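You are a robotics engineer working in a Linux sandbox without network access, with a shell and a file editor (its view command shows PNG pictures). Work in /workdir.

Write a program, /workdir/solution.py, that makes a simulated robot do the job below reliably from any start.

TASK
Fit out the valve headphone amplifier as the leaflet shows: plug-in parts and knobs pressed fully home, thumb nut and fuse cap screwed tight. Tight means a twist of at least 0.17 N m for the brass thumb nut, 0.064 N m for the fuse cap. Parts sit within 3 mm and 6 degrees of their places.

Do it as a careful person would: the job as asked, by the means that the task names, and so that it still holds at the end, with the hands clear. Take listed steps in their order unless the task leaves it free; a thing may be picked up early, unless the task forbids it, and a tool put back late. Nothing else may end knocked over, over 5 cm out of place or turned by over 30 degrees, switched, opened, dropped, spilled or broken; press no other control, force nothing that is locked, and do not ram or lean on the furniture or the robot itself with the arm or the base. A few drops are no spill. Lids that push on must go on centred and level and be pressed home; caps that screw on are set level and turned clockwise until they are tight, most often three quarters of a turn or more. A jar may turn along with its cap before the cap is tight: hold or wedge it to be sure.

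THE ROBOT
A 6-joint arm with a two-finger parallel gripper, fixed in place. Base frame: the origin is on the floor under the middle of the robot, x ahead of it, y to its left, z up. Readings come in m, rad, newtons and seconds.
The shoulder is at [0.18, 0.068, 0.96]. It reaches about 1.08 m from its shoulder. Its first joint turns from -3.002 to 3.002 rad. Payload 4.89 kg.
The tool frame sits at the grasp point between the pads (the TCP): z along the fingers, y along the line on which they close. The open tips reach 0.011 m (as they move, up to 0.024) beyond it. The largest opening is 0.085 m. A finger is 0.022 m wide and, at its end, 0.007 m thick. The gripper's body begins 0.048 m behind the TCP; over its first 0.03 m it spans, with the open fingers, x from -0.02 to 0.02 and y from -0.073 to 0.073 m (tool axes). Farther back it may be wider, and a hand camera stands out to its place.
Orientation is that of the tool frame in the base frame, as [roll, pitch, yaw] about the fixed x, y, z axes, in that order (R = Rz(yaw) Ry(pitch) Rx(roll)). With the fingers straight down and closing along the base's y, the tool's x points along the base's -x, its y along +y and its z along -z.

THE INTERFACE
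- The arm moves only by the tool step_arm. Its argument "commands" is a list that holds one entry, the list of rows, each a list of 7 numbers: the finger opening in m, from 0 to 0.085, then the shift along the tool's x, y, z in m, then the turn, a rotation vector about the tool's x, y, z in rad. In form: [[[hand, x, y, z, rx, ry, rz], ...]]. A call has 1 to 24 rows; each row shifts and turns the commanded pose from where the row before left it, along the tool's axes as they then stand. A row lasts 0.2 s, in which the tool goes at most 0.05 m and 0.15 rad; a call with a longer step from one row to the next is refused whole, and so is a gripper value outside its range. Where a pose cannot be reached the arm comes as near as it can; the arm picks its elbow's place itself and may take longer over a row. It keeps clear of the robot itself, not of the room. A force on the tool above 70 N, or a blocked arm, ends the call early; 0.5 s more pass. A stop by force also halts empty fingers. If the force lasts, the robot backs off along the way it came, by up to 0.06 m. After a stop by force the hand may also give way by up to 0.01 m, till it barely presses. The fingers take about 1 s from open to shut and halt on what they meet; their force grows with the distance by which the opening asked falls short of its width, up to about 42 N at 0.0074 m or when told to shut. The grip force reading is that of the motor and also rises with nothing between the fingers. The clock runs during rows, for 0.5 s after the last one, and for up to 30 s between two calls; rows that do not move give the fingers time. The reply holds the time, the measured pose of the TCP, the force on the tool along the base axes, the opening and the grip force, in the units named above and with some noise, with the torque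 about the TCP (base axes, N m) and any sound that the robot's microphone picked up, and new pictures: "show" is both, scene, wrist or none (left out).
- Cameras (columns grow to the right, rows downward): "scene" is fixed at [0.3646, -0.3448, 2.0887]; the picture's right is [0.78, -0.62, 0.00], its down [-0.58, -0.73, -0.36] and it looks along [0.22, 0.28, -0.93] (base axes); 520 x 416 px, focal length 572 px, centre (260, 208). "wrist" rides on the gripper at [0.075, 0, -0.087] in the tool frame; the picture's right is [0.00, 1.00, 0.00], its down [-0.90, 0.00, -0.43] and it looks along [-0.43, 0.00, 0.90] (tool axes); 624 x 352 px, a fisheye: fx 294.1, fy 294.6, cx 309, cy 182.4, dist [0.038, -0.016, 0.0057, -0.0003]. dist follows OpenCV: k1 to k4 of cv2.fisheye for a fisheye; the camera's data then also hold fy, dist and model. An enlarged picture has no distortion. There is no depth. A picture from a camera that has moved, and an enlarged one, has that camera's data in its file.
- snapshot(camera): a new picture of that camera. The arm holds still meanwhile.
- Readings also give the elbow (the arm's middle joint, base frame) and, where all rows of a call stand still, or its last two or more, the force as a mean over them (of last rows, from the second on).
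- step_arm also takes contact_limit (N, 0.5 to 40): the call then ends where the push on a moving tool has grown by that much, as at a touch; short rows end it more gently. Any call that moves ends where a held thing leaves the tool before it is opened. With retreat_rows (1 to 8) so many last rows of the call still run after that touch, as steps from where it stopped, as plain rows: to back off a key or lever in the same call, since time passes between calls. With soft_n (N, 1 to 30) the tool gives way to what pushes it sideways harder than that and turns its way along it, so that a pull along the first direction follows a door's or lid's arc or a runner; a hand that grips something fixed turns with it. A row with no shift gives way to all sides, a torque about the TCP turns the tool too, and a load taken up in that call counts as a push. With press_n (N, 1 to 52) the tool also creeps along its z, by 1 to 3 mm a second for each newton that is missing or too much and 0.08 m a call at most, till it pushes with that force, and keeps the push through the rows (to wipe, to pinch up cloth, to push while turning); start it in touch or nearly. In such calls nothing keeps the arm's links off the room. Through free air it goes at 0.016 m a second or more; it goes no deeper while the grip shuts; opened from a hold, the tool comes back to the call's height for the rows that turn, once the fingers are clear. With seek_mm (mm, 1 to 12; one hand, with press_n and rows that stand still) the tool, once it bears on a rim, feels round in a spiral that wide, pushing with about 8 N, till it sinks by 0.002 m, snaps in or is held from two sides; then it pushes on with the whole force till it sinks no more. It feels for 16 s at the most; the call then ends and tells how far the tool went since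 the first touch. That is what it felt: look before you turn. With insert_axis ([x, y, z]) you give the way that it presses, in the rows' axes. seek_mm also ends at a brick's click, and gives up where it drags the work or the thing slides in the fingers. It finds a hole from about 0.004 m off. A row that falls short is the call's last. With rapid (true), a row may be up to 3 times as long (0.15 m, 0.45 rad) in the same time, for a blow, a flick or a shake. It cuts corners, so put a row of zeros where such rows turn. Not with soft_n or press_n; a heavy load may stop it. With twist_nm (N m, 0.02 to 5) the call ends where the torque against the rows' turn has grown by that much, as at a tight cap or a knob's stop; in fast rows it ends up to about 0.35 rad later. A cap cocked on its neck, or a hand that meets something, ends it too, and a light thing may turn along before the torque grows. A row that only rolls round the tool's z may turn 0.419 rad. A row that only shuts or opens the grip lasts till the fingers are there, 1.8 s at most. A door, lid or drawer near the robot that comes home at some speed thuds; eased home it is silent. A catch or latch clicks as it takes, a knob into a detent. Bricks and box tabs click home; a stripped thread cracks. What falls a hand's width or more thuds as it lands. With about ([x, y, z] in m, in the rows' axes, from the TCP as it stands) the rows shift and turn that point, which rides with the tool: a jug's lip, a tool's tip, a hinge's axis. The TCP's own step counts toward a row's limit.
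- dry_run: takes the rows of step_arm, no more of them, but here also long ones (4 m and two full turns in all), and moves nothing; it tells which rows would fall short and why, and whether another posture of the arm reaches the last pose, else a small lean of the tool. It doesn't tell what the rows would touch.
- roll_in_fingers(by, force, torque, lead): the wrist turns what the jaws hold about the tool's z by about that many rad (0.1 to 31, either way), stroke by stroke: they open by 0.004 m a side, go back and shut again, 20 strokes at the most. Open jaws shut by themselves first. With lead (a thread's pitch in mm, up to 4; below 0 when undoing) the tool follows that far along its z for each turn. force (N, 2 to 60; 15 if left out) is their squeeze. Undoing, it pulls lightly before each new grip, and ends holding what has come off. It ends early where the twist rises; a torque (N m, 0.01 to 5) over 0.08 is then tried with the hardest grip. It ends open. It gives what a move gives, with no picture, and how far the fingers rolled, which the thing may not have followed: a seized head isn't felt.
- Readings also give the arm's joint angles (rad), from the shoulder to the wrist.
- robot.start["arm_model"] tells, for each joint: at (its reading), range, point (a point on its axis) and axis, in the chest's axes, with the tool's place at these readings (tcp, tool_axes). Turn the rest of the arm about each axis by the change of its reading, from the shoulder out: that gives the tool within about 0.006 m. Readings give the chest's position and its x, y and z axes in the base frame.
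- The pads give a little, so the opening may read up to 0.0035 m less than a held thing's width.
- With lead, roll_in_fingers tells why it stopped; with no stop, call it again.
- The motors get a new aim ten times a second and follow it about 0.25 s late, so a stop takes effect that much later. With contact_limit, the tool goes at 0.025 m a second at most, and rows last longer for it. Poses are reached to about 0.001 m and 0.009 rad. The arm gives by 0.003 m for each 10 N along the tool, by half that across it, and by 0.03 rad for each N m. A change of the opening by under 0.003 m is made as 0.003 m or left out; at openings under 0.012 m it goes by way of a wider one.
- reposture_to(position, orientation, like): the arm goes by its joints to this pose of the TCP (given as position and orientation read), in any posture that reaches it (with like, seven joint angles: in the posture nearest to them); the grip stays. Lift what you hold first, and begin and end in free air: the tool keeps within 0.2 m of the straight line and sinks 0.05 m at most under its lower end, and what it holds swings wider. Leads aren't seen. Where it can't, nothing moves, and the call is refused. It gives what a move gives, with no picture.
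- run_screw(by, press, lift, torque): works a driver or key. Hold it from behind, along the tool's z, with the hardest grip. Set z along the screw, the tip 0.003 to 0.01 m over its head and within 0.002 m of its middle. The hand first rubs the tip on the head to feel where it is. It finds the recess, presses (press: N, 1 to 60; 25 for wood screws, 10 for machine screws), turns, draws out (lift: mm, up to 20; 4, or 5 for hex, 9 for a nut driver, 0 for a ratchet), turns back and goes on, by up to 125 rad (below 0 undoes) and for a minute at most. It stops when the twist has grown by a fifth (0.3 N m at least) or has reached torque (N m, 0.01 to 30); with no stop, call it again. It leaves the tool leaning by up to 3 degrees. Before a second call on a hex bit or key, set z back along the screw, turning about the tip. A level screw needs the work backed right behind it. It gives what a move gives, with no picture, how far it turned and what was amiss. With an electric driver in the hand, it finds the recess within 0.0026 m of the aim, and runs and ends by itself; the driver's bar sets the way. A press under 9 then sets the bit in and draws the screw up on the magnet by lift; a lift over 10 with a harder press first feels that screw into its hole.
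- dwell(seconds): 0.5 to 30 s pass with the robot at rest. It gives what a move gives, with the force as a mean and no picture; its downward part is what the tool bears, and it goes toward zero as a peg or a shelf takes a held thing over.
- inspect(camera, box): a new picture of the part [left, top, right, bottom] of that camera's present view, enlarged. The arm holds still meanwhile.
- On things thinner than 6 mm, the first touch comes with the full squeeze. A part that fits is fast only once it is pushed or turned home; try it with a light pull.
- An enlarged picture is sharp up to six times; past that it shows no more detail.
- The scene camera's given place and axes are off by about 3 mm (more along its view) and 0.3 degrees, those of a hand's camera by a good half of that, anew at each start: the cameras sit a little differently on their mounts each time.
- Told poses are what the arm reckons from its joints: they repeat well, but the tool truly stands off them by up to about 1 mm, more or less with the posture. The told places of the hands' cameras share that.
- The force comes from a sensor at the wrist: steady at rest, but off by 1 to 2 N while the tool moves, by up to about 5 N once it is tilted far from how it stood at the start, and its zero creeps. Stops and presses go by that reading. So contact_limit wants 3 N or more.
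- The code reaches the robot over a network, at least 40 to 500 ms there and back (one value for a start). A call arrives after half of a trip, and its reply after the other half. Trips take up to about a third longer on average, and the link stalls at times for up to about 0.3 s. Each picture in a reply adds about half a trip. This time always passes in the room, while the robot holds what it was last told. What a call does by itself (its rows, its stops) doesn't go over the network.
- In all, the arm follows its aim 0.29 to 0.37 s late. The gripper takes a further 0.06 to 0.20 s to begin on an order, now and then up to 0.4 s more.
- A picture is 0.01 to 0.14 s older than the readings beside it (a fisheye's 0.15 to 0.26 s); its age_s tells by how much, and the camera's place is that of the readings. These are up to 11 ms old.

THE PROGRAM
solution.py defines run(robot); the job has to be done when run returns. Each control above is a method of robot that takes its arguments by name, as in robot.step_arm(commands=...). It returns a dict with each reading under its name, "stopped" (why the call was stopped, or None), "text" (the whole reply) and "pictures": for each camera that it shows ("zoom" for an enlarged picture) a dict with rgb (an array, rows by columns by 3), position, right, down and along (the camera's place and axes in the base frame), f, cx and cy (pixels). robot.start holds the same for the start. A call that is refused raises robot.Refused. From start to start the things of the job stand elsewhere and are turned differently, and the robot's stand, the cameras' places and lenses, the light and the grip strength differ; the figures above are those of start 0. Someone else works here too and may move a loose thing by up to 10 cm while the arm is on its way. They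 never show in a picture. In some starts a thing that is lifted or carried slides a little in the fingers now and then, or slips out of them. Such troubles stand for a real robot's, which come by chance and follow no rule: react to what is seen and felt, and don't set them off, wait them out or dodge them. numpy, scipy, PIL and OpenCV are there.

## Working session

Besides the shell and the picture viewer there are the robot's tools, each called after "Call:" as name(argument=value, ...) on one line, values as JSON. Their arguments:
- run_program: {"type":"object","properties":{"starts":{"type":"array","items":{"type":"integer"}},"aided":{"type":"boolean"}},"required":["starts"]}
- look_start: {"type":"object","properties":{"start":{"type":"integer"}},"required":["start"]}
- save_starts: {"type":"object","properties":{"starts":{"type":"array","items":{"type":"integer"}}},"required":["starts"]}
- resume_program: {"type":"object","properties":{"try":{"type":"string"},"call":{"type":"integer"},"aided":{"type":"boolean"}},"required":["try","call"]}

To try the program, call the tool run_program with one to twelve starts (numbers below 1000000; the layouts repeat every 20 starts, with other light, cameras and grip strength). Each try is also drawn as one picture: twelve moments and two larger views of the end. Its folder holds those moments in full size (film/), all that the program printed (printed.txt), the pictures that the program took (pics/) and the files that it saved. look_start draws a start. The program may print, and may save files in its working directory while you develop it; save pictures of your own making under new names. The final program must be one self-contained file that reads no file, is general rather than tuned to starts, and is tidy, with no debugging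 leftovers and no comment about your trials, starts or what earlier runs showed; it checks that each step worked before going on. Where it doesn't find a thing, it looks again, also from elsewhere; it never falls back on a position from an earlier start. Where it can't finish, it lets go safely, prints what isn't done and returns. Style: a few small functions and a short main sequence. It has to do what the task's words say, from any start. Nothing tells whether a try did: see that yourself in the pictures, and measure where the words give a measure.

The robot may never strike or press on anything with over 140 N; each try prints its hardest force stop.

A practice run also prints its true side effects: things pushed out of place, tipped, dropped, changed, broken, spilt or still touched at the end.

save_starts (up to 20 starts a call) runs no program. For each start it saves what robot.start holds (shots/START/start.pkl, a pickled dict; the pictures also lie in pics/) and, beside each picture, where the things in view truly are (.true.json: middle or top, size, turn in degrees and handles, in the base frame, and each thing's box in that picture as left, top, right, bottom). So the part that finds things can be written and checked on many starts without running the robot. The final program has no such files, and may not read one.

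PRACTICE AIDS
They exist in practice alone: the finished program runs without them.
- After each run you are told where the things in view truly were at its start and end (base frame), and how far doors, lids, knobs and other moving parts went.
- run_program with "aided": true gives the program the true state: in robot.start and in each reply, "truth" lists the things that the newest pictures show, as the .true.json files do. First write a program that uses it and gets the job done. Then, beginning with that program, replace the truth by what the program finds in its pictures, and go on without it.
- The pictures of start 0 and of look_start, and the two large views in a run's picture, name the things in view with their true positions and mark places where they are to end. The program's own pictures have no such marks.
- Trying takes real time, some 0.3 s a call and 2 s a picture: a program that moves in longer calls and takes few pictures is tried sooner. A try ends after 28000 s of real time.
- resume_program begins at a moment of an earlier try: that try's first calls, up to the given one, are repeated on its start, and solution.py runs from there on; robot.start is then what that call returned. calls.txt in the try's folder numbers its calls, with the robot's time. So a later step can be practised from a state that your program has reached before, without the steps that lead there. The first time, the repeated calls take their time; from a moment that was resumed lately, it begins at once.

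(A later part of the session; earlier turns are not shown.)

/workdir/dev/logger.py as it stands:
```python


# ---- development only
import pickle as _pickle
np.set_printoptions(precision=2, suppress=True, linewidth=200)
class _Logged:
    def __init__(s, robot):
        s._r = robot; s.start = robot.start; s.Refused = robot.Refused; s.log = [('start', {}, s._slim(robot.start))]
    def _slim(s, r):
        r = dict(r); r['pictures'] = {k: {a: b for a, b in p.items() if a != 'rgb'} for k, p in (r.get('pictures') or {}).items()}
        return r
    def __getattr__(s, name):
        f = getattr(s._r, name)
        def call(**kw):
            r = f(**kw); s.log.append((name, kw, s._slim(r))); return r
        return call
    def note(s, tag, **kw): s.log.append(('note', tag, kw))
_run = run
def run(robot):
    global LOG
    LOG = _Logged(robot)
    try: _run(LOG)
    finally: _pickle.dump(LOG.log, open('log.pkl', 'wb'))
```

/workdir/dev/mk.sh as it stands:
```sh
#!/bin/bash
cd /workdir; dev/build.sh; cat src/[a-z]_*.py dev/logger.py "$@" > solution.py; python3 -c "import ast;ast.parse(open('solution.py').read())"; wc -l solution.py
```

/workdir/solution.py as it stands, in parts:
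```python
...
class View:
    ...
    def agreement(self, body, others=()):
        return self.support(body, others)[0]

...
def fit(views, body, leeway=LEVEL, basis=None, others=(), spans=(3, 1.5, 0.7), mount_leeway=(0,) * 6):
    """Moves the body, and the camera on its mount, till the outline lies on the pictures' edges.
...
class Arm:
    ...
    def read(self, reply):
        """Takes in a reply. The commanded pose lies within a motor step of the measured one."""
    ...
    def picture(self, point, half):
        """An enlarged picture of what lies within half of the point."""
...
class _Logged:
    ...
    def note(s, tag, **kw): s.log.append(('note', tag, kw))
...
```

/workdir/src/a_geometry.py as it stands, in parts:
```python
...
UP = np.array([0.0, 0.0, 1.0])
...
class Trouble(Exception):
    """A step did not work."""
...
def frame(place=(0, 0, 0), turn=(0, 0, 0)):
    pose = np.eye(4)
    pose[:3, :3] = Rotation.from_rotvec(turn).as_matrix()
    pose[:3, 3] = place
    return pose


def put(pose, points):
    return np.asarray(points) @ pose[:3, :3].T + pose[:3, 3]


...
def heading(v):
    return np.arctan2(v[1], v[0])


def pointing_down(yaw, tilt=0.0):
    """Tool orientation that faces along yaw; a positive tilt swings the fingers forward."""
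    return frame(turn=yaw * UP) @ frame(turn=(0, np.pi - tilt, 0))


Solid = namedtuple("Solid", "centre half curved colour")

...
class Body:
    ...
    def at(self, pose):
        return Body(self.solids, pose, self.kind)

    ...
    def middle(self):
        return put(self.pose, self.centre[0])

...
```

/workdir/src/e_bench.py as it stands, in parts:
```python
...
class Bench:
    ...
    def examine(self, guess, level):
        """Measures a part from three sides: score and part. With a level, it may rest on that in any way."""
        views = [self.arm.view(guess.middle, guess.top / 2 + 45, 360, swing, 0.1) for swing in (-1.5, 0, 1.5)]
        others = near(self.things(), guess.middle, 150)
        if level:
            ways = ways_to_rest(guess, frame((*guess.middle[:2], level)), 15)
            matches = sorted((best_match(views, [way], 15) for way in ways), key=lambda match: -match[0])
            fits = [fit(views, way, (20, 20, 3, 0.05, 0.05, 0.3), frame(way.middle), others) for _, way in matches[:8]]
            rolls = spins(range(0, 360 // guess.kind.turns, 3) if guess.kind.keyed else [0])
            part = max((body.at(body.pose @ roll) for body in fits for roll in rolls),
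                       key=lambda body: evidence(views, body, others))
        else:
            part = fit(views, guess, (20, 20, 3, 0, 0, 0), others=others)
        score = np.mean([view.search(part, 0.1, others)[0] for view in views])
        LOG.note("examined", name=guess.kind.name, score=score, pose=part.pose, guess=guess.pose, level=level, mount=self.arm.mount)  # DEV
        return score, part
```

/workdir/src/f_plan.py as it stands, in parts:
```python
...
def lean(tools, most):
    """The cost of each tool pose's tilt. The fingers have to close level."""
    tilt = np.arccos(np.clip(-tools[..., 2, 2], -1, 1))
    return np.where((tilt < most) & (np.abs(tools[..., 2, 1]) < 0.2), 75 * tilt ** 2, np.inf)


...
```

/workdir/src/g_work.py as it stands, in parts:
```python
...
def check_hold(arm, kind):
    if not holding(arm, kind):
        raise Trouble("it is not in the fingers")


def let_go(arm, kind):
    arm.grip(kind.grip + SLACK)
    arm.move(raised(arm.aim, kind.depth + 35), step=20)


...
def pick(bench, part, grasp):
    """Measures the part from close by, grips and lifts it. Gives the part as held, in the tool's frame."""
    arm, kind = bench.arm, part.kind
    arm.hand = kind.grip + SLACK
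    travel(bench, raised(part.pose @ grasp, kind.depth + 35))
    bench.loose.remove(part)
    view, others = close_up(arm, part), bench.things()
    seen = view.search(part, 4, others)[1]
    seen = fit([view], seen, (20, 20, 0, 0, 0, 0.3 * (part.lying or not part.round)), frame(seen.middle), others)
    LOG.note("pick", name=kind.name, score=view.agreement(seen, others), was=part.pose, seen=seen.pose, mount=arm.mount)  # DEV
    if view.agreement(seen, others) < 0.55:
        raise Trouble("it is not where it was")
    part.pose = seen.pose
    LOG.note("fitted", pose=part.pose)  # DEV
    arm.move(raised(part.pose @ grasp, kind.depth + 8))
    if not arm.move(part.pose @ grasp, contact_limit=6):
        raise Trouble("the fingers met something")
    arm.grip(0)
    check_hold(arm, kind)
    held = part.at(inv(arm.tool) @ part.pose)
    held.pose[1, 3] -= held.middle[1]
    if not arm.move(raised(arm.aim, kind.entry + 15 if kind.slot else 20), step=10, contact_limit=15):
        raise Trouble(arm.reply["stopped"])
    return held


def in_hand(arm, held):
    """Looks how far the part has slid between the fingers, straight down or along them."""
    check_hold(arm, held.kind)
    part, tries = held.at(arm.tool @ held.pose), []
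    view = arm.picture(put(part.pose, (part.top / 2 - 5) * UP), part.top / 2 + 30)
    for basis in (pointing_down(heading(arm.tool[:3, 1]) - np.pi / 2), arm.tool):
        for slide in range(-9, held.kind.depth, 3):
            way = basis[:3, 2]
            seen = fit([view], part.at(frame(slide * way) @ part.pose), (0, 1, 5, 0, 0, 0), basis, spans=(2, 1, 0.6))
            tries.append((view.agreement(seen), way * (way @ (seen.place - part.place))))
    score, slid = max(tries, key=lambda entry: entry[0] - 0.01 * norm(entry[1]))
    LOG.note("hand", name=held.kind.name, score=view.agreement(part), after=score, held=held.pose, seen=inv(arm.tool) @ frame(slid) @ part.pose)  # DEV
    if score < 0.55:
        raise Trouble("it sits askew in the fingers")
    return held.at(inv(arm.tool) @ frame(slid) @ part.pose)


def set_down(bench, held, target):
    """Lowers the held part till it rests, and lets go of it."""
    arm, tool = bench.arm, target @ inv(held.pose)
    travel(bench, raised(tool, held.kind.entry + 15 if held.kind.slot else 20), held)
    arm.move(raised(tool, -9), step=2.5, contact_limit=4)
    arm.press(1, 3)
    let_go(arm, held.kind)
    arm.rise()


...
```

```bash
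cd /workdir; cp -r src dev/src_v3; python3 - <<'E'
import re
p='src/g_work.py'; s=open(p).read()
old=s[s.index("def in_hand(arm, held):"):s.index("def set_down(")]
new='''def in_hand(arm, held):
    """Looks how far the part has slid between the fingers. A slanting hand also sees how it leans."""
    check_hold(arm, held.kind)
    part, tries = held.at(arm.tool @ held.pose), []
    view = arm.picture(put(part.pose, (part.top / 2 - 5) * UP), part.top / 2 + 30)
    plumb = frame(arm.place) @ pointing_down(heading(arm.tool[:3, 1]) - np.pi / 2)
    for basis, slide in product((plumb, arm.tool), range(-9, held.kind.depth, 3)):
        way = basis[:3, 2]
        seen = fit([view], part.at(frame(slide * way) @ part.pose), (0, 1, 5, 0, 0, 0), basis, spans=(2, 1, 0.6))
        tries.append((view.agreement(seen), way * (way @ (seen.place - part.place))))
    score, slid = max(tries, key=lambda entry: entry[0] - 0.01 * norm(entry[1]))
    seen = part.at(frame(slid) @ part.pose)
    if tilt_of(arm.tool) > 0.5:
        seen = fit([view], seen, (3, 1, 5, 0, 0.1, 0), plumb, spans=(3, 2, 1, 0.6))
        score = view.agreement(seen)
    LOG.note("hand", name=held.kind.name, score=view.agreement(part), after=score, held=held.pose, seen=inv(arm.tool) @ seen.pose)  # DEV
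    if score < 0.55:
        raise Trouble("it sits askew in the fingers")
    return between_fingers(arm, seen)


'''
s=s.replace(old,new)
s=s.replace('''    held = part.at(inv(arm.tool) @ part.pose)
    held.pose[1, 3] -= held.middle[1]
''','''    held = between_fingers(arm, part)
''')
s=s.replace('''def let_go(arm, kind):''','''def between_fingers(arm, part):
    """The gripped part in the tool's frame. The fingers centre it."""
    held = part.at(inv(arm.tool) @ part.pose)
    return held.at(frame((0, -held.middle[1], 0)) @ held.pose)


def let_go(arm, kind):''')
s=s.replace('''    return between_fingers(arm, seen)


def set_down''','''    return between_fingers(arm, seen)


def set_down''')
open(p,'w').write(s)

p='src/a_geometry.py'; s=open(p).read()
s=s.replace('''Solid = namedtuple(''','''def tilt_of(tool):
    return np.arccos(np.clip(-tool[..., 2, 2], -1, 1))


Solid = namedtuple(''')
open(p,'w').write(s)
p='src/f_plan.py'; s=open(p).read()
s=s.replace('''    tilt = np.arccos(np.clip(-tools[..., 2, 2], -1, 1))
''','''    tilt = tilt_of(tools)
''')
open(p,'w').write(s)
p='src/e_bench.py'; s=open(p).read()
s=s.replace("(20, 20, 3, 0.05, 0.05, 0.3), frame(way.middle)","(20, 20, 3, 0, 0, 0.3), frame(way.middle)")
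open(p,'w').write(s)
E
cat dev/build.sh; cat > dev/final.sh <<'E'
#!/bin/bash
cd /workdir; cat src/[a-z]_*.py | grep -v '# DEV$' > solution.py; python3 -c "import ast;ast.parse(open('solution.py').read())"; wc -l solution.py; awk 'length>120{print FILENAME": "FNR": "length}' solution.py; grep -n 'LOG\|DEV' solution.py
E
chmod +x dev/final.sh; dev/final.sh; cat dev/sm.py; cat dev/t19.py; cat dev/fin.py; python3 -m pyflakes solution.py 2>&1 | head
```

```text
#!/bin/bash
# build.sh [extra files]: joins src/*.py into /tmp/core.py
cat /workdir/src/[a-z]_*.py > /tmp/core.py
1120 solution.py
solution.py: 809: 122
solution.py: 824: 125
solution.py: 863: 129
solution.py: 867: 129
from rv import *
def truth_near(e,name,p):
    T=[t for t in e['shot']['truth'] if NAMES.get(t['name'],t['name'])==name]
    return min(T,key=lambda t:np.linalg.norm(1000*np.array(t['centre'])-p)) if T else None
def mid(kind,pose):
    b=C.Body(kind.solids,pose); return C.put(pose,[0,0,(b.top+(b.centre-b.half)[:,2].min())/2])
def err(e,kind,pose):
    m=mid(kind,pose); t=truth_near(e,kind.name,m)
    return 'none' if t is None else '%s/%d'%(','.join('%.0f'%x for x in 1000*np.array(t['centre'])-m+0.01),t['tilt'])
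def summary(run,a=0,b=9999):
    print(run); L=''
    for e in events(run):
        g=e['tag']
        if not a<=e['call']<=b: continue
        if g=='plan': print(L); kind=KIND[e['name']]; L='%3d %-6s p%2.0f'%(e['call'],e['name'][:3]+e['name'][-3:],np.degrees(np.arccos(min(1,-e['grasp'][2,2]))))
        if g=='pick': L+=' see %.2f d%.0f'%(e['score'],np.linalg.norm(e['was'][:3,3]-e['seen'][:3,3]))
        if g=='fitted': L+=' T(%s)'%err(e,kind,e['pose'])
        if g=='hand' and ' hand ' in L.split('\n')[-1]: L+=' | %.2f z%.1f'%(e['after'],(e['seen']-e['held'])[2,3])
        elif g=='hand':
            d=e['seen']@np.linalg.inv(e['held']); L+=' hand %.2f>%.2f y%.1f z%.1f T(%s)'%(e['score'],e['after'],*(e['seen']-e['held'])[[1,2],3],err(e,kind,e['shot']['tool']@e['held']))
        if g=='chassis' and ' ch ' not in L.split('\n')[-1]:
            d=e['seen']@np.linalg.inv(e['was']); L+=' ch %.2f %.1f,%.1f,%.1f'%(e['score'],*(C.put(d,e['point'])-e['point'])[:2],np.degrees(C.turn_of(d)[2]))
        if g=='touch': L+=' g%.1f'%e['gap']
        if g=='seat' and e['off'][2]>7: pass
        elif g in('seat','thumb'): L+=' '+g+' %.1f,%.1f,%.1f '%tuple(e['off'])+e['heard']
        if g=='done': L+=' done %.2f>%.2f dz%.1f'%(e['score'],e['after'],e['dz'])
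        if g=='examined':
            L+='\n     exam %s %.2f tilt%.0f T(%s)'%(e['name'],e['score'],np.degrees(np.arccos(np.clip(e['pose'][2,2],-1,1))),err(e,KIND[e['name']],e['pose']))
        if g=='twiddle': L+=' %s%.1f/%d'%('+' if e['step']>0 else '-',e['gap'],100*e['twist'])
        if g=='inject': L+=' <<'+e['what']+'>>'
        if g=='trouble': L+=' !!'+e['what']
    print(L)
if __name__=='__main__':
    for r in sys.argv[1:]: r,*k=r.split(':'); summary(r,*map(int,k))
from rv import *
from sm import truth_near,mid
for r in sorted(glob.glob('../runs/01[2-9]*/log.pkl')+glob.glob('../runs/0[2-9]*/log.pkl')):
    r=r.split('/')[2]; out=[]
    for e in events(r):
        g=e['tag']
        if g=='plan': kind=KIND[e['name']]; grasp=e.get('grasp')
        if g=='hand' and e['shot']['truth']:
            T=e['shot']['tool']; m=mid(kind,T@e['held']); t=truth_near(e,kind.name,m)
            if t is None: continue
            d=T[:3,:3].T@(1000*np.array(t['centre'])-m)
            if np.linalg.norm(d)>2.4 or t['tilt']>2: out.append('%s tooltilt%.0f d%s t%d'%(kind.name,np.degrees(np.arccos(min(1,-T[2,2]))),d.round(1),t['tilt']))
        if g=='trouble' and ('where it was' in e['what'] or 'fingers' in e['what'] or 'left' in e['what']): out.append('!'+e['name']+':'+e['what'][-14:])
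    print(r,'; '.join(out))
from rv import *
def final(run):
    log=pickle.load(open(f'/workdir/runs/{run}/log.pkl','rb')); T={}
    for n,kw,r in log:
        if n!='note' and truth_of(r): last=truth_of(r)
    ch=[t for t in last if t['name']=='amplifier chassis'][0]; B=body_of(ch).pose
    out=[]
    for t in last:
        n=NAMES.get(t['name'],t['name'])
        if n in KIND:
            p=C.put(np.linalg.inv(B),1000*np.array(t['centre'])); k=KIND[n]; b=C.Body(k.solids,np.eye(4)); m=(b.top+(b.centre-b.half)[:,2].min())/2
            d=min((p-np.array(q)-m*C.UP for q in k.places),key=np.linalg.norm)
            out.append('%s %s t%d y%d'%(n[:3]+n[-3:],d.round(1),t['tilt'],(t['yaw']-ch['yaw']+45)%90-45))
    print(run,'; '.join(out))
if __name__=='__main__':
    for r in sys.argv[1:]: final(r)
python3.13: No module named pyflakes
```

```bash
cd /workdir; dev/mk.sh
```

```text
1159 solution.py
```

Call:
run_program(starts=[130,131,132,133,134,135,136,137,138,139], aided=true)

```text
start 130: the program ran to its end; ended at 923 s after 305 calls; force stops 0; side effects: none; picture: runs/019_start130/film.png
truly, at the start (base frame, m): amplifier chassis middle [0.4, -0.614, 0.797], turned -140.0 degrees; valve screen middle [0.271, -0.429, 0.778], turned -128.0 degrees; valve screen middle [0.221, -0.575, 0.778], turned -47.0 degrees; transformer cover middle [0.422, -0.284, 0.766], turned 163.0 degrees; large valve middle [0.573, -0.516, 0.815], turned -135.0 degrees; small valve middle [0.53, -0.474, 0.796], turned -135.0 degrees; capacitor middle [0.489, -0.433, 0.791], turned -135.0 degrees; control knob middle [0.28, -0.501, 0.749], turned 85.0 degrees; large valve middle [0.269, -0.82, 0.815], turned -135.0 degrees; small valve middle [0.226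, -0.778, 0.796], turned -135.0 degrees; capacitor middle [0.185, -0.737, 0.791], turned -135.0 degrees; control knob middle [0.181, -0.655, 0.749], turned -124.0 degrees; brass thumb nut middle [0.221, -0.465, 0.747], turned 102.0 degrees; fuse cap middle [0.202, -0.891, 0.752], turned -36.0 degrees; jack adapter middle [0.145, -0.697, 0.77], turned -135.0 degrees; pillar middle [0.011, -0.824, 0.83], turned -135.0 degrees
truly, at the end (base frame, m): amplifier chassis middle [0.4, -0.614, 0.797], turned -140.0 degrees; valve screen middle [0.477, -0.539, 0.828], turned -163.0 degrees; valve screen middle [0.313, -0.678, 0.828], turned -67.0 degrees; transformer cover middle [0.432, -0.653, 0.816], turned 131.0 degrees; large valve middle [0.512, -0.592, 0.846], turned -140.0 degrees; small valve middle [0.478, -0.538, 0.828], turned 130.0 degrees; capacitor middle [0.359, -0.647, 0.822], turned -140.0 degrees; control knob middle [0.408, -0.527, 0.803], turned 109.0 degrees; large valve middle [0.36, -0.721, 0.846], turned -140.0 degrees; small valve middle [0.313, -0.678, 0.828], turned 130.0 degrees; capacitor middle [0.439, -0.579, 0.822], turned -140.0 degrees; control knob middle [0.313, -0.607, 0.803], turned -69.0 degrees; brass thumb nut middle [0.433, -0.652, 0.85], turned 149.0 degrees; fuse cap middle [0.391, -0.604, 0.816], turned 77.0 degrees; jack adapter middle [0.359, -0.566, 0.818], turned -110.0 degrees; amplifier leaflet middle [0.541, -0.792, 0.873], turned -133.0 degrees

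start 131: the program ran to its end; ended at 872 s after 312 calls; force stops 0; side effects: none; picture: runs/019_start131/film.png
truly, at the start (base frame, m): amplifier chassis middle [0.516, -0.565, 0.797], turned -127.0 degrees; valve screen middle [0.351, -0.526, 0.778], turned 121.0 degrees; valve screen middle [0.275, -0.479, 0.778], turned 71.0 degrees; transformer cover middle [0.758, -0.347, 0.766], turned -55.0 degrees; large valve middle [0.714, -0.445, 0.815], turned -135.0 degrees; small valve middle [0.672, -0.403, 0.796], turned -135.0 degrees; capacitor middle [0.615, -0.357, 0.786], turned 158.0 degrees; control knob middle [0.687, -0.481, 0.749], turned 138.0 degrees; large valve middle [0.41, -0.75, 0.815], turned -135.0 degrees; small valve middle [0.368, -0.707, 0.796], turned -135.0 degrees; capacitor middle [0.327, -0.666, 0.791], turned -135.0 degrees; control knob middle [0.304, -0.57, 0.749], turned 174.0 degrees; brass thumb nut middle [0.489, -0.392, 0.747], turned 52.0 degrees; fuse cap middle [0.371, -0.781, 0.752], turned 56.0 degrees; jack adapter middle [0.286, -0.626, 0.77], turned -135.0 degrees
truly, at the end (base frame, m): amplifier chassis middle [0.517, -0.565, 0.797], turned -127.0 degrees; valve screen middle [0.575, -0.474, 0.828], turned 99.0 degrees; valve screen middle [0.446, -0.647, 0.828], turned 50.0 degrees; transformer cover middle [0.556, -0.594, 0.816], turned -126.0 degrees; large valve middle [0.62, -0.518, 0.846], turned -127.0 degrees; small valve middle [0.575, -0.474, 0.828], turned 143.0 degrees; capacitor middle [0.484, -0.606, 0.822], turned -127.0 degrees; control knob middle [0.43, -0.578, 0.803], turned -124.0 degrees; large valve middle [0.501, -0.678, 0.846], turned -127.0 degrees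; small valve middle [0.446, -0.647, 0.828], turned 143.0 degrees; capacitor middle [0.546, -0.522, 0.822], turned -127.0 degrees; control knob middle [0.504, -0.478, 0.803], turned -103.0 degrees; brass thumb nut middle [0.557, -0.595, 0.85], turned 37.0 degrees; fuse cap middle [0.505, -0.557, 0.816], turned 142.0 degrees; jack adapter middle [0.465, -0.527, 0.818], turned -112.0 degrees; amplifier leaflet middle [0.646, -0.754, 0.873], turned -134.0 degrees

start 132: the program ran to its end; ended at 1458 s after 489 calls; force stops 0; side effects: none; picture: runs/019_start132/film.png
truly, at the start (base frame, m): amplifier chassis middle [0.479, -0.676, 0.797], turned 48.0 degrees; valve screen middle [0.647, -0.406, 0.778], turned 111.0 degrees; valve screen middle [0.785, -0.524, 0.778], turned -161.0 degrees; transformer cover middle [0.454, -0.421, 0.766], turned 119.0 degrees; fuse middle [0.555, -0.428, 0.778], turned -135.0 degrees; large valve middle [0.679, -0.552, 0.815], turned -135.0 degrees; small valve middle [0.636, -0.509, 0.796], turned -135.0 degrees; capacitor middle [0.595, -0.468, 0.791], turned -135.0 degrees; control knob middle [0.275, -0.671, 0.749], turned 64.0 degrees; large valve middle [0.375, -0.856, 0.815], turned -135.0 degrees; small valve middle [0.332, -0.813, 0.796], turned -135.0 degrees; capacitor middle [0.291, -0.772, 0.791], turned -135.0 degrees; control knob middle [0.308, -0.525, 0.749], turned -111.0 degrees; brass thumb nut middle [0.188, -0.753, 0.747], turned -79.0 degrees; fuse cap middle [0.369, -0.59, 0.752], turned 121.0 degrees; jack adapter middle [0.251, -0.732, 0.77], turned -135.0 degrees
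truly, at the end (base frame, m): amplifier chassis middle [0.479, -0.676, 0.797], turned 48.0 degrees; valve screen middle [0.412, -0.762, 0.828], turned 54.0 degrees; valve screen middle [0.558, -0.602, 0.828], turned 126.0 degrees; transformer cover middle [0.441, -0.643, 0.816], turned 138.0 degrees; large valve middle [0.371, -0.714, 0.846], turned -132.0 degrees; small valve middle [0.412, -0.762, 0.828], turned 138.0 degrees; capacitor middle [0.445, -0.716, 0.822], turned -132.0 degrees; control knob middle [0.566, -0.672, 0.803], turned 82.0 degrees; large valve middle [0.505, -0.565, 0.846], turned -132.0 degrees; small valve middle [0.557, -0.602, 0.828], turned 138.0 degrees; capacitor middle [0.515, -0.639, 0.822], turned -132.0 degrees; control knob middle [0.483, -0.764, 0.803], turned -79.0 degrees; brass thumb nut middle [0.442, -0.643, 0.85], turned 1.0 degrees; fuse cap middle [0.489, -0.686, 0.816], turned 126.0 degrees; jack adapter middle [0.526, -0.719, 0.818], turned -102.0 degrees; amplifier leaflet middle [0.58, -0.886, 0.873], turned -136.0 degrees
thumb nut: it is not to be seen
thumb nut: it is not to be seen
thumb nut: it is not to be seen

start 133: the program ran to its end; ended at 955 s after 322 calls; force stops 0; side effects: none; picture: runs/019_start133/film.png
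truly, at the start (base frame, m): amplifier chassis middle [0.585, 0.508, 0.797], turned -41.0 degrees; valve screen middle [0.37, 0.424, 0.778], turned 89.0 degrees; valve screen middle [0.558, 0.824, 0.778], turned -44.0 degrees; transformer cover middle [0.28, 0.528, 0.766], turned 10.0 degrees; fuse middle [0.357, 0.555, 0.778], turned -45.0 degrees; large valve middle [0.481, 0.679, 0.815], turned -45.0 degrees; small valve middle [0.438, 0.636, 0.796], turned -45.0 degrees; capacitor middle [0.409, 0.603, 0.786], turned -14.0 degrees; control knob middle [0.506, 0.334, 0.749], turned 42.0 degrees; large valve middle [0.785, 0.375, 0.815], turned -45.0 degrees; small valve middle [0.742, 0.332, 0.796], turned -45.0 degrees; capacitor middle [0.701, 0.291, 0.791], turned -45.0 degrees; control knob middle [0.681, 0.341, 0.749], turned 125.0 degrees; brass thumb nut middle [0.394, 0.481, 0.747], turned 86.0 degrees; fuse cap middle [0.393, 0.349, 0.752], turned -59.0 degrees; jack adapter middle [0.661, 0.251, 0.77], turned -45.0 degrees
truly, at the end (base frame, m): amplifier chassis middle [0.585, 0.508, 0.797], turned -41.0 degrees; valve screen middle [0.499, 0.574, 0.828], turned 49.0 degrees; valve screen middle [0.558, 0.824, 0.778], turned -44.0 degrees; transformer cover middle [0.617, 0.546, 0.816], turned 49.0 degrees; large valve middle [0.481, 0.679, 0.815], turned -45.0 degrees; small valve middle [0.499, 0.574, 0.828], turned -131.0 degrees; capacitor middle [0.623, 0.472, 0.822], turned -41.0 degrees; control knob middle [0.506, 0.334, 0.749], turned 42.0 degrees; large valve middle [0.785, 0.375, 0.815], turned -45.0 degrees; small valve middle [0.661, 0.431, 0.828], turned -131.0 degrees; capacitor middle [0.545, 0.541, 0.822], turned -41.0 degrees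; control knob middle [0.681, 0.341, 0.749], turned 125.0 degrees; brass thumb nut middle [0.618, 0.546, 0.85], turned 46.0 degrees; fuse cap middle [0.576, 0.497, 0.816], turned -81.0 degrees; jack adapter middle [0.661, 0.251, 0.77], turned -45.0 degrees; amplifier leaflet middle [0.783, 0.627, 0.873], turned -45.0 degrees
valve screen: it is not to be reached
valve screen: it is not to be reached
valve screen: it is not to be reached
valve screen: it is not to be reached
valve screen: it is not to be reached
valve screen: it is not to be reached
valve screen: it is not to be reached
Stopped, as the valve screen cannot be fitted. Not done: valve screen, large valve, knob, jack adapter.

start 134: the program ran to its end; ended at 714 s after 224 calls; force stops 0; side effects: none; picture: runs/019_start134/film.png
truly, at the start (base frame, m): amplifier chassis middle [0.427, -0.548, 0.797], turned -138.0 degrees; valve screen middle [0.381, -0.405, 0.778], turned 158.0 degrees; valve screen middle [0.596, -0.303, 0.778], turned 170.0 degrees; transformer cover middle [0.515, -0.21, 0.766], turned -157.0 degrees; fuse middle [0.52, -0.322, 0.778], turned -135.0 degrees; large valve middle [0.643, -0.445, 0.815], turned -135.0 degrees; small valve middle [0.601, -0.403, 0.796], turned -135.0 degrees; capacitor middle [0.56, -0.362, 0.791], turned -135.0 degrees; control knob middle [0.313, -0.426, 0.749], turned 61.0 degrees; large valve middle [0.339, -0.75, 0.815], turned -135.0 degrees; small valve middle [0.297, -0.707, 0.796], turned -135.0 degrees; capacitor middle [0.256, -0.666, 0.791], turned -135.0 degrees; control knob middle [0.43, -0.259, 0.749], turned -56.0 degrees; brass thumb nut middle [0.144, -0.578, 0.747], turned 159.0 degrees; fuse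 cap middle [0.358, -0.842, 0.752], turned 64.0 degrees; jack adapter middle [0.216, -0.626, 0.77], turned -135.0 degrees
truly, at the end (base frame, m): amplifier chassis middle [0.427, -0.548, 0.797], turned -138.0 degrees; valve screen middle [0.381, -0.405, 0.778], turned 158.0 degrees; valve screen middle [0.596, -0.303, 0.778], turned 170.0 degrees; transformer cover middle [0.46, -0.584, 0.816], turned -138.0 degrees; fuse middle [0.418, -0.537, 0.807], turned -161.0 degrees; large valve middle [0.643, -0.445, 0.815], turned -135.0 degrees; small valve middle [0.601, -0.403, 0.796], turned -135.0 degrees; capacitor middle [0.56, -0.362, 0.791], turned -135.0 degrees; control knob middle [0.313, -0.426, 0.749], turned 61.0 degrees; large valve middle [0.339, -0.75, 0.815], turned -135.0 degrees; small valve middle [0.297, -0.707, 0.796], turned -135.0 degrees; capacitor middle [0.256, -0.666, 0.791], turned -135.0 degrees; control knob middle [0.43, -0.259, 0.749], turned -56.0 degrees; brass thumb nut middle [0.46, -0.585, 0.85], turned 160.0 degrees; fuse cap middle [0.358, -0.842, 0.752], turned 64.0 degrees; jack adapter middle [0.216, -0.626, 0.77], turned -135.0 degrees
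fuse cap: it is not to be reached
fuse cap: it is not to be reached
fuse cap: it is not to be reached
fuse cap: it is not to be reached
fuse cap: it is not to be reached
fuse cap: it is not to be reached
fuse cap: it is not to be reached
fuse cap: it is not to be reached
Stopped, as the fuse cap cannot be fitted. Not done: fuse cap, capacitor, small valve, valve screen, large valve, knob, jack adapter.

start 135: the program ran to its end; ended at 1171 s after 396 calls; force stops 0; side effects: none; picture: runs/019_start135/film.png
truly, at the start (base frame, m): amplifier chassis middle [0.712, 0.135, 0.797], turned -88.0 degrees; valve screen middle [0.565, 0.195, 0.778], turned 79.0 degrees; valve screen middle [0.512, 0.314, 0.778], turned 42.0 degrees; transformer cover middle [0.512, 0.433, 0.766], turned -140.0 degrees; fuse middle [0.595, 0.39, 0.778], turned -90.0 degrees; large valve middle [0.77, 0.39, 0.815], turned -90.0 degrees; small valve middle [0.71, 0.39, 0.796], turned -90.0 degrees; capacitor middle [0.652, 0.379, 0.786], turned 91.0 degrees; control knob middle [0.692, 0.312, 0.749], turned -170.0 degrees; large valve middle [0.77, -0.04, 0.815], turned -90.0 degrees; small valve middle [0.71, -0.04, 0.796], turned -90.0 degrees; capacitor middle [0.652, -0.04, 0.791], turned -90.0 degrees; control knob middle [0.519, 0.018, 0.749], turned -167.0 degrees; brass thumb nut middle [0.568, 0.262, 0.747], turned 100.0 degrees; fuse cap middle [0.565, 0.144, 0.752], turned -49.0 degrees; jack adapter middle [0.595, -0.04, 0.77], turned -90.0 degrees
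truly, at the end (base frame, m): amplifier chassis middle [0.712, 0.135, 0.797], turned -88.0 degrees; valve screen middle [0.707, 0.027, 0.828], turned 21.0 degrees; valve screen middle [0.7, 0.242, 0.828], turned 89.0 degrees; transformer cover middle [0.761, 0.136, 0.816], turned -178.0 degrees; large valve middle [0.77, 0.037, 0.846], turned -88.0 degrees; small valve middle [0.7, 0.243, 0.828], turned 2.0 degrees; capacitor middle [0.652, 0.379, 0.786], turned 91.0 degrees; control knob middle [0.652, 0.071, 0.803], turned -78.0 degrees; large valve middle [0.764, 0.237, 0.846], turned -88.0 degrees; small valve middle [0.707, 0.027, 0.828], turned -178.0 degrees; capacitor middle [0.712, 0.083, 0.822], turned -88.0 degrees; control knob middle [0.648, 0.195, 0.803], turned -120.0 degrees; brass thumb nut middle [0.762, 0.137, 0.85], turned 130.0 degrees; fuse cap middle [0.698, 0.134, 0.816], turned 21.0 degrees; jack adapter middle [0.648, 0.133, 0.818], turned -88.0 degrees; amplifier leaflet middle [0.935, 0.186, 0.873], turned -89.0 degrees
capacitor: it is not where it was

start 136: the program ran to its end; ended at 889 s after 299 calls; force stops 0; side effects: none; picture: runs/019_start136/film.png
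truly, at the start (base frame, m): amplifier chassis middle [0.366, 0.672, 0.797], turned -49.0 degrees; valve screen middle [0.224, 0.967, 0.778], turned 131.0 degrees; valve screen middle [0.323, 0.506, 0.778], turned -175.0 degrees; transformer cover middle [0.084, 0.836, 0.766], turned -171.0 degrees; large valve middle [0.269, 0.891, 0.815], turned -45.0 degrees; small valve middle [0.226, 0.849, 0.796], turned -45.0 degrees; capacitor middle [0.185, 0.808, 0.791], turned -45.0 degrees; control knob middle [0.097, 0.693, 0.749], turned -50.0 degrees; large valve middle [0.573, 0.587, 0.815], turned -45.0 degrees; small valve middle [0.53, 0.544, 0.796], turned -45.0 degrees; capacitor middle [0.489, 0.503, 0.791], turned -45.0 degrees; control knob middle [0.17, 0.598, 0.749], turned -31.0 degrees; brass thumb nut middle [0.262, 0.528, 0.747], turned -58.0 degrees; fuse cap middle [0.534, 0.451, 0.752], turned 82.0 degrees; jack adapter middle [0.449, 0.463, 0.77], turned -45.0 degrees; peg tier middle [-0.046, 0.88, 0.756], turned -45.0 degrees
truly, at the end (base frame, m): amplifier chassis middle [0.366, 0.671, 0.797], turned -49.0 degrees; valve screen middle [0.431, 0.584, 0.828], turned 126.0 degrees; valve screen middle [0.29, 0.748, 0.828], turned -120.0 degrees; transformer cover middle [0.404, 0.703, 0.816], turned 131.0 degrees; large valve middle [0.473, 0.632, 0.846], turned -49.0 degrees; small valve middle [0.431, 0.584, 0.828], turned -49.0 degrees; capacitor middle [0.398, 0.631, 0.822], turned -49.0 degrees; control knob middle [0.279, 0.678, 0.803], turned -54.0 degrees; large valve middle [0.343, 0.783, 0.846], turned -49.0 degrees; small valve middle [0.29, 0.748, 0.828], turned 41.0 degrees; capacitor middle [0.331, 0.71, 0.822], turned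 -49.0 degrees; control knob middle [0.359, 0.584, 0.803], turned -50.0 degrees; brass thumb nut middle [0.404, 0.704, 0.85], turned -49.0 degrees; fuse cap middle [0.356, 0.662, 0.816], turned -169.0 degrees; jack adapter middle [0.318, 0.63, 0.818], turned -20.0 degrees; amplifier leaflet middle [0.526, 0.844, 0.873], turned -44.0 degrees

start 137: the program ran to its end; ended at 851 s after 312 calls; force stops 0; side effects: none; picture: runs/019_start137/film.png
truly, at the start (base frame, m): amplifier chassis middle [0.479, -0.528, 0.797], turned -140.0 degrees; valve screen middle [0.655, -0.251, 0.778], turned 69.0 degrees; valve screen middle [0.463, -0.328, 0.778], turned 158.0 degrees; transformer cover middle [0.347, -0.439, 0.766], turned 122.0 degrees; fuse middle [0.555, -0.286, 0.778], turned -135.0 degrees; large valve middle [0.679, -0.41, 0.815], turned -135.0 degrees; small valve middle [0.636, -0.368, 0.796], turned -135.0 degrees; capacitor middle [0.595, -0.327, 0.791], turned -135.0 degrees; control knob middle [0.207, -0.509, 0.749], turned 141.0 degrees; large valve middle [0.375, -0.714, 0.815], turned -135.0 degrees; small valve middle [0.332, -0.672, 0.796], turned -135.0 degrees; capacitor middle [0.298, -0.624, 0.786], turned -8.0 degrees; control knob middle [0.261, -0.454, 0.749], turned 105.0 degrees; brass thumb nut middle [0.465, -0.219, 0.747], turned -14.0 degrees; fuse cap middle [0.283, -0.529, 0.752], turned -104.0 degrees; jack adapter middle [0.251, -0.59, 0.77], turned -135.0 degrees
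truly, at the end (base frame, m): amplifier chassis middle [0.479, -0.528, 0.797], turned -140.0 degrees; valve screen middle [0.392, -0.592, 0.828], turned -41.0 degrees; valve screen middle [0.557, -0.452, 0.828], turned 124.0 degrees; transformer cover middle [0.511, -0.566, 0.816], turned 131.0 degrees; large valve middle [0.591, -0.505, 0.846], turned -140.0 degrees; small valve middle [0.556, -0.452, 0.828], turned 130.0 degrees; capacitor middle [0.517, -0.493, 0.822], turned -140.0 degrees; control knob middle [0.486, -0.441, 0.803], turned -179.0 degrees; large valve middle [0.439, -0.635, 0.846], turned -140.0 degrees; small valve middle [0.392, -0.592, 0.828], turned 130.0 degrees; capacitor middle [0.438, -0.56, 0.822], turned -140.0 degrees; control knob middle [0.392, -0.521, 0.803], turned 101.0 degrees; brass thumb nut middle [0.512, -0.566, 0.85], turned -31.0 degrees; fuse cap middle [0.47, -0.517, 0.816], turned 19.0 degrees; jack adapter middle [0.438, -0.48, 0.818], turned -109.0 degrees; amplifier leaflet middle [0.621, -0.696, 0.873], turned -137.0 degrees

start 138: the program ran to its end; ended at 780 s after 308 calls; force stops 0; side effects: none; picture: runs/019_start138/film.png
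truly, at the start (base frame, m): amplifier chassis middle [0.542, -0.63, 0.797], turned -137.0 degrees; valve screen middle [0.538, -0.382, 0.778], turned 69.0 degrees; valve screen middle [0.624, -0.261, 0.778], turned 55.0 degrees; transformer cover middle [0.568, -0.298, 0.766], turned -129.0 degrees; large valve middle [0.714, -0.516, 0.815], turned -135.0 degrees; small valve middle [0.672, -0.474, 0.796], turned -135.0 degrees; capacitor middle [0.631, -0.433, 0.791], turned -135.0 degrees; control knob middle [0.779, -0.436, 0.749], turned 171.0 degrees; large valve middle [0.41, -0.82, 0.815], turned -135.0 degrees; small valve middle [0.368, -0.778, 0.796], turned -135.0 degrees; capacitor middle [0.327, -0.737, 0.791], turned -135.0 degrees; control knob middle [0.389, -0.581, 0.749], turned -163.0 degrees; brass thumb nut middle [0.409, -0.442, 0.747], turned 180.0 degrees; fuse cap middle [0.444, -0.542, 0.752], turned 100.0 degrees; jack adapter middle [0.286, -0.697, 0.77], turned -135.0 degrees; fir tree middle [0.191, -0.764, 0.772], turned -135.0 degrees
truly, at the end (base frame, m): amplifier chassis middle [0.542, -0.63, 0.797], turned -137.0 degrees; valve screen middle [0.616, -0.551, 0.828], turned 23.0 degrees; valve screen middle [0.458, -0.698, 0.828], turned -66.0 degrees; transformer cover middle [0.576, -0.667, 0.816], turned -47.0 degrees; large valve middle [0.653, -0.602, 0.846], turned -137.0 degrees; small valve middle [0.616, -0.551, 0.828], turned 133.0 degrees; capacitor middle [0.503, -0.664, 0.822], turned -137.0 degrees; control knob middle [0.455, -0.627, 0.803], turned 80.0 degrees; large valve middle [0.507, -0.739, 0.846], turned -137.0 degrees; small valve middle [0.458, -0.698, 0.828], turned 133.0 degrees; capacitor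 middle [0.579, -0.593, 0.822], turned -137.0 degrees; control knob middle [0.545, -0.543, 0.803], turned -149.0 degrees; brass thumb nut middle [0.577, -0.667, 0.85], turned 174.0 degrees; fuse cap middle [0.533, -0.62, 0.816], turned 98.0 degrees; jack adapter middle [0.499, -0.584, 0.818], turned -121.0 degrees; amplifier leaflet middle [0.685, -0.783, 0.873], turned -136.0 degrees

start 139: the program ran to its end; ended at 802 s after 305 calls; force stops 0; side effects: none; picture: runs/019_start139/film.png
truly, at the start (base frame, m): amplifier chassis middle [0.773, -0.058, 0.797], turned -85.0 degrees; valve screen middle [0.574, -0.157, 0.778], turned -53.0 degrees; valve screen middle [0.721, 0.229, 0.778], turned -139.0 degrees; transformer cover middle [0.547, 0.033, 0.766], turned -84.0 degrees; fuse middle [0.645, 0.14, 0.778], turned -90.0 degrees; large valve middle [0.82, 0.14, 0.815], turned -90.0 degrees; small valve middle [0.76, 0.14, 0.796], turned -90.0 degrees; capacitor middle [0.702, 0.14, 0.791], turned -90.0 degrees; control knob middle [0.55, -0.272, 0.749], turned -157.0 degrees; large valve middle [0.82, -0.29, 0.815], turned -90.0 degrees; small valve middle [0.76, -0.29, 0.796], turned -90.0 degrees; capacitor middle [0.702, -0.29, 0.791], turned -90.0 degrees; control knob middle [0.832, -0.393, 0.749], turned -63.0 degrees; brass thumb nut middle [0.623, -0.086, 0.747], turned 2.0 degrees; fuse cap middle [0.571, -0.089, 0.752], turned -135.0 degrees; jack adapter middle [0.645, -0.29, 0.77], turned -90.0 degrees
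truly, at the end (base frame, m): amplifier chassis middle [0.773, -0.058, 0.797], turned -85.0 degrees; valve screen middle [0.756, 0.05, 0.828], turned -64.0 degrees; valve screen middle [0.774, -0.166, 0.828], turned 166.0 degrees; transformer cover middle [0.823, -0.054, 0.816], turned -85.0 degrees; large valve middle [0.82, 0.046, 0.846], turned -85.0 degrees; small valve middle [0.757, 0.049, 0.828], turned -175.0 degrees; capacitor middle [0.776, -0.11, 0.822], turned -85.0 degrees; control knob middle [0.707, -0.001, 0.803], turned -107.0 degrees; large valve middle [0.836, -0.153, 0.846], turned -85.0 degrees; small valve middle [0.774, -0.166, 0.828], turned -175.0 degrees; capacitor middle [0.767, -0.006, 0.822], turned -85.0 degrees; control knob middle [0.717, -0.125, 0.803], turned 16.0 degrees; brass thumb nut middle [0.823, -0.054, 0.85], turned -27.0 degrees; fuse cap middle [0.76, -0.059, 0.816], turned -64.0 degrees; jack adapter middle [0.71, -0.063, 0.818], turned -55.0 degrees; amplifier leaflet middle [0.991, -0.064, 0.873], turned -90.0 degrees
```

```bash
cd /workdir/dev; python3 sm.py 019_start135 | cut -c1-220; python3 sm.py 019_start132:0:260 | cut -c1-200; cat rv.py
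```

```text
019_start135

     exam capacitor 0.55 tilt90 T(1,0,-1/90)
     exam capacitor 0.56 tilt180 T(1,-0,-11/0)
 32 traver p 0 see 0.93 d2 T(-0,0,-0/0) hand 0.87>0.86 y0.0 z-0.7 T(1,0,0/0) ch 0.88 0.3,0.0,-0.1 g0.7 seat -0.5,-0.3,0.7  done 0.83>0.88 dz-0.5
 49 thunut p 0 see 0.87 d1 T(1,-0,0/0) hand 0.82>0.84 y-0.0 z-0.3 T(-0,-0,0/0) ch 0.88 -0.0,-0.1,0.1 g6.4 seat -0.1,0.1,6.4  done 0.83>0.82 dz0.1
 68 fususe p 7 see 0.87 d1 T(0,-0,0/0) hand 0.85>0.87 y-0.0 z-0.2 T(-0,-0,-0/0) ch 0.83 0.0,0.2,-0.1 g0.3 seat -0.0,0.1,0.3  done 0.75>0.75 dz0.1
 84 fuscap p 0 see 0.87 d1 T(0,0,0/0) hand 0.76>0.76 y0.0 z-0.2 T(0,-0,-0/0) ch 0.84 -0.2,0.1,0.0 g3.7 seat 0.5,-0.0,3.7  done 0.83>0.84 dz0.2
101 captor p 0 see 0.92 d0 T(0,-0,-0/0) hand 0.85>0.84 y0.0 z-0.3 T(0,0,-1/0) ch 0.87 0.3,-0.0,0.0 g10.0 g4.5 seat -0.1,0.0,0.1 snap done 0.89>0.89 dz-0.6
120 captor p120 see 0.19 d6 !!it is not where it was
     exam capacitor 0.81 tilt0 T(0,-0,-1/0)
148 captor p 0 see 0.90 d0 T(0,-0,-1/0) hand 0.87>0.87 y-0.0 z0.0 T(-0,-0,-0/0) ch 0.86 0.1,0.1,-0.2 g12.1 g12.1 +12.1/-1 +12.1/-3 +12.0/-3 +12.0/-2 +12.0/0 +12.0/-3 +12.0/-2 +12.0/0 +12.1/-2 +12.1/-3 +12.1/-3 +12.1/-4 +
223 smalve p 0 see 0.87 d1 T(0,-0,-1/0) hand 0.79>0.79 y-0.0 z-0.5 T(0,-1,-0/0) ch 0.86 -0.2,-0.2,0.1 g9.3 g5.3 seat 0.1,0.2,0.2 snap done 0.83>0.86 dz0.7
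242 smalve p 0 see 0.84 d0 T(-0,-0,-1/0) hand 0.78>0.80 y0.0 z-0.6 T(0,1,-0/0) ch 0.81 -0.1,-0.1,-0.0 g9.8 g5.1 seat 0.1,-0.3,-0.2 snap done 0.80>0.84 dz0.9
261 valeen p 0 see 0.86 d0 T(0,-0,0/0) hand 0.81>0.84 y-0.0 z-0.8 T(0,-0,0/0) ch 0.87 0.0,-0.2,0.0 g0.9 seat -0.1,0.0,0.9  done 0.85>0.85 dz0.1
278 valeen p 0 see 0.85 d0 T(1,-0,0/0) hand 0.87>0.88 y-0.0 z-0.3 T(0,-0,0/0) ch 0.81 -0.4,0.7,0.0 g0.3 seat 0.5,-0.1,0.3  done 0.85>0.85 dz0.1
295 larlve p 0 see 0.69 d0 T(-0,-0,-0/0) hand 0.71>0.71 y-0.0 z-0.9 T(0,-0,-0/0) ch 0.85 0.5,-0.4,-0.1 g10.7 g6.2 seat 0.7,-0.4,0.8 snap done 0.81>0.81 dz1.1
314 larlve p 0 see 0.71 d2 T(0,-0,-0/0) hand 0.74>0.74 y0.0 z0.2 T(-0,0,-0/0) ch 0.84 0.0,-0.1,-0.1 g10.1 g4.9 seat 0.7,0.3,-0.7 snap done 0.77>0.80 dz0.7
334 knonob p 0 see 0.86 d1 T(-0,-0,-0/0) hand 0.83>0.84 y0.0 z-0.3 T(-0,-0,0/0) ch 0.82 0.1,-0.2,0.3 g9.0 g0.0 seat 0.1,-0.0,-0.0 snap done 0.88>0.87 dz-0.3
351 knonob p 7 see 0.92 d0 T(1,0,-0/0) hand 0.87>0.85 y-0.0 z-0.2 T(-1,-0,-0/0) ch 0.77 -0.5,-0.1,-0.1 g6.4 g1.0 seat 0.6,-0.1,1.2  thumb -0.1,-0.3,-1.0 snap done 0.88>0.88 dz0.4
375 jacter p 0 see 0.93 d1 T(-0,-0,-0/0) hand 0.83>0.83 y-0.0 z-0.0 T(-0,-1,-0/0) ch 0.83 0.3,0.3,-0.3 g17.4 g10.2 seat 1.1,-0.2,-6.0 snap done 0.94>0.94 dz0.4
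019_start132

     exam thumb nut 0.02 tilt90 T(-273,72,-5/0)
     exam thumb nut 0.15 tilt180 T(-149,58,-35/0)
     exam thumb nut 0.17 tilt90 T(-148,29,-39/0)
     exam thumb nut 0.18 tilt90 T(-456,-234,-38/0)
     exam thumb nut 0.18 tilt0 T(-362,-333,-33/0)
     exam thumb nut 0.00 tilt90 T(-269,-104,-58/0)
 59 traver p 0 see 0.93 d1 T(-0,-0,-0/0) hand 0.89>0.92 y0.0 z-0.3 T(-1,0,-0/0) ch 0.82 -0.1,-0.5,0.1 g1.7 seat -0.4,0.1,0.4  done 0.89>0.94 dz0.0 !!it is not to be seen
     exam thumb nut 0.01 tilt90 T(-278,71,-8/0)
     exam thumb nut 0.13 tilt90 T(-122,11,-36/0)
     exam thumb nut 0.24 tilt180 T(-147,59,-31/0)
     exam thumb nut 0.23 tilt180 T(-440,-236,-33/0)
     exam thumb nut 0.20 tilt0 T(-360,-332,-35/0)
     exam thumb nut 0.18 tilt90 T(-212,104,-2/0) !!it is not to be seen
     exam thumb nut 0.17 tilt90 T(-615,-231,-9/0)
     exam thumb nut 0.19 tilt90 T(-150,72,-38/0)
     exam thumb nut 0.26 tilt180 T(-140,57,-30/0)
     exam thumb nut 0.19 tilt90 T(-412,-258,-41/0)
     exam thumb nut 0.17 tilt90 T(-502,-188,-38/0)
     exam thumb nut 0.24 tilt90 T(-59,-21,-38/0) !!it is not to be seen
     exam thumb nut 0.81 tilt0 T(0,0,-1/0)
218 thunut p 0 see 0.88 d1 T(0,-0,-1/0) hand 0.79>0.86 y0.0 z-0.3 T(1,-0,-0/0) ch 0.87 -0.1,-0.1,-0.0 g7.0 seat -0.5,0.5,7.0  done 0.81>0.81 dz-0.2
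238 fususe p 7 see 0.84 d0 T(-0,0,0/0) hand 0.80>0.81 y-0.0 z-0.9 T(0,1,0/0) ch 0.86 -0.3,-0.0,0.1 g1.0 seat -0.0,-0.2,0.9  done 0.76>0.89 dz0.8
254 fuscap p 0 see 0.89 d1 T(-0,1,0/0)
from logs import *
def events(run):
    """notes with the newest picture before them"""
    d=f'/workdir/runs/{run}'; log=pickle.load(open(d+'/log.pkl','rb')); files=sorted(glob.glob(d+'/pics/*zoom.png'),key=lambda f:int(f.split('/')[-1].split('_')[0])); k=-1; call=-1; shot=None; out=[]; mount=C.CAMERA
    for name,kw,r in log:
        if name=='note':
            mount=r.get('mount',mount); out.append(dict(r,tag=kw,shot=shot,call=call,t=last['t'],mount=mount,last=last)); continue
        call+=1
        if 'position' in r: last=r
        if 'zoom' in r['pictures']:
            k+=1; shot=dict(meta=r['pictures']['zoom'],file=files[k],tool=tool_of(last),opening=1000*last['grip_width'],truth=truth_of(r))
    return out
def load(e):
    s=e['shot']; s['pic']=dict(s['meta'],rgb=np.array(Image.open(s['file']).convert('RGB'))); return s,view(s,e['mount'])
def calls(run,a=0,b=9999):
    log=[x for x in pickle.load(open(f'/workdir/runs/{run}/log.pkl','rb'))]; c=-1
    for name,kw,r in log:
        if name=='note':
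            if a<=c<=b: print('    note',kw,{k:(round(float(v),2) if isinstance(v,float) else v) for k,v in r.items() if not (isinstance(v,np.ndarray) and v.ndim==2)})
            continue
        c+=1
        if a<=c<=b:
            o={k:v for k,v in kw.items() if k not in('commands','camera','insert_axis')}
            if 'position' in r: print(c,name[:4],len(kw['commands'][0]) if 'commands' in kw else '',o,'t',r['t'],1000*np.array(r['position']),'F',r['wrist_force'],'w %.1f'%(1000*r['grip_width']),r.get('heard',''),(r['stopped'] or '')[:150])
            else: print(c,name)
if __name__=='__main__': calls(sys.argv[1],*map(int,sys.argv[2:]))
```

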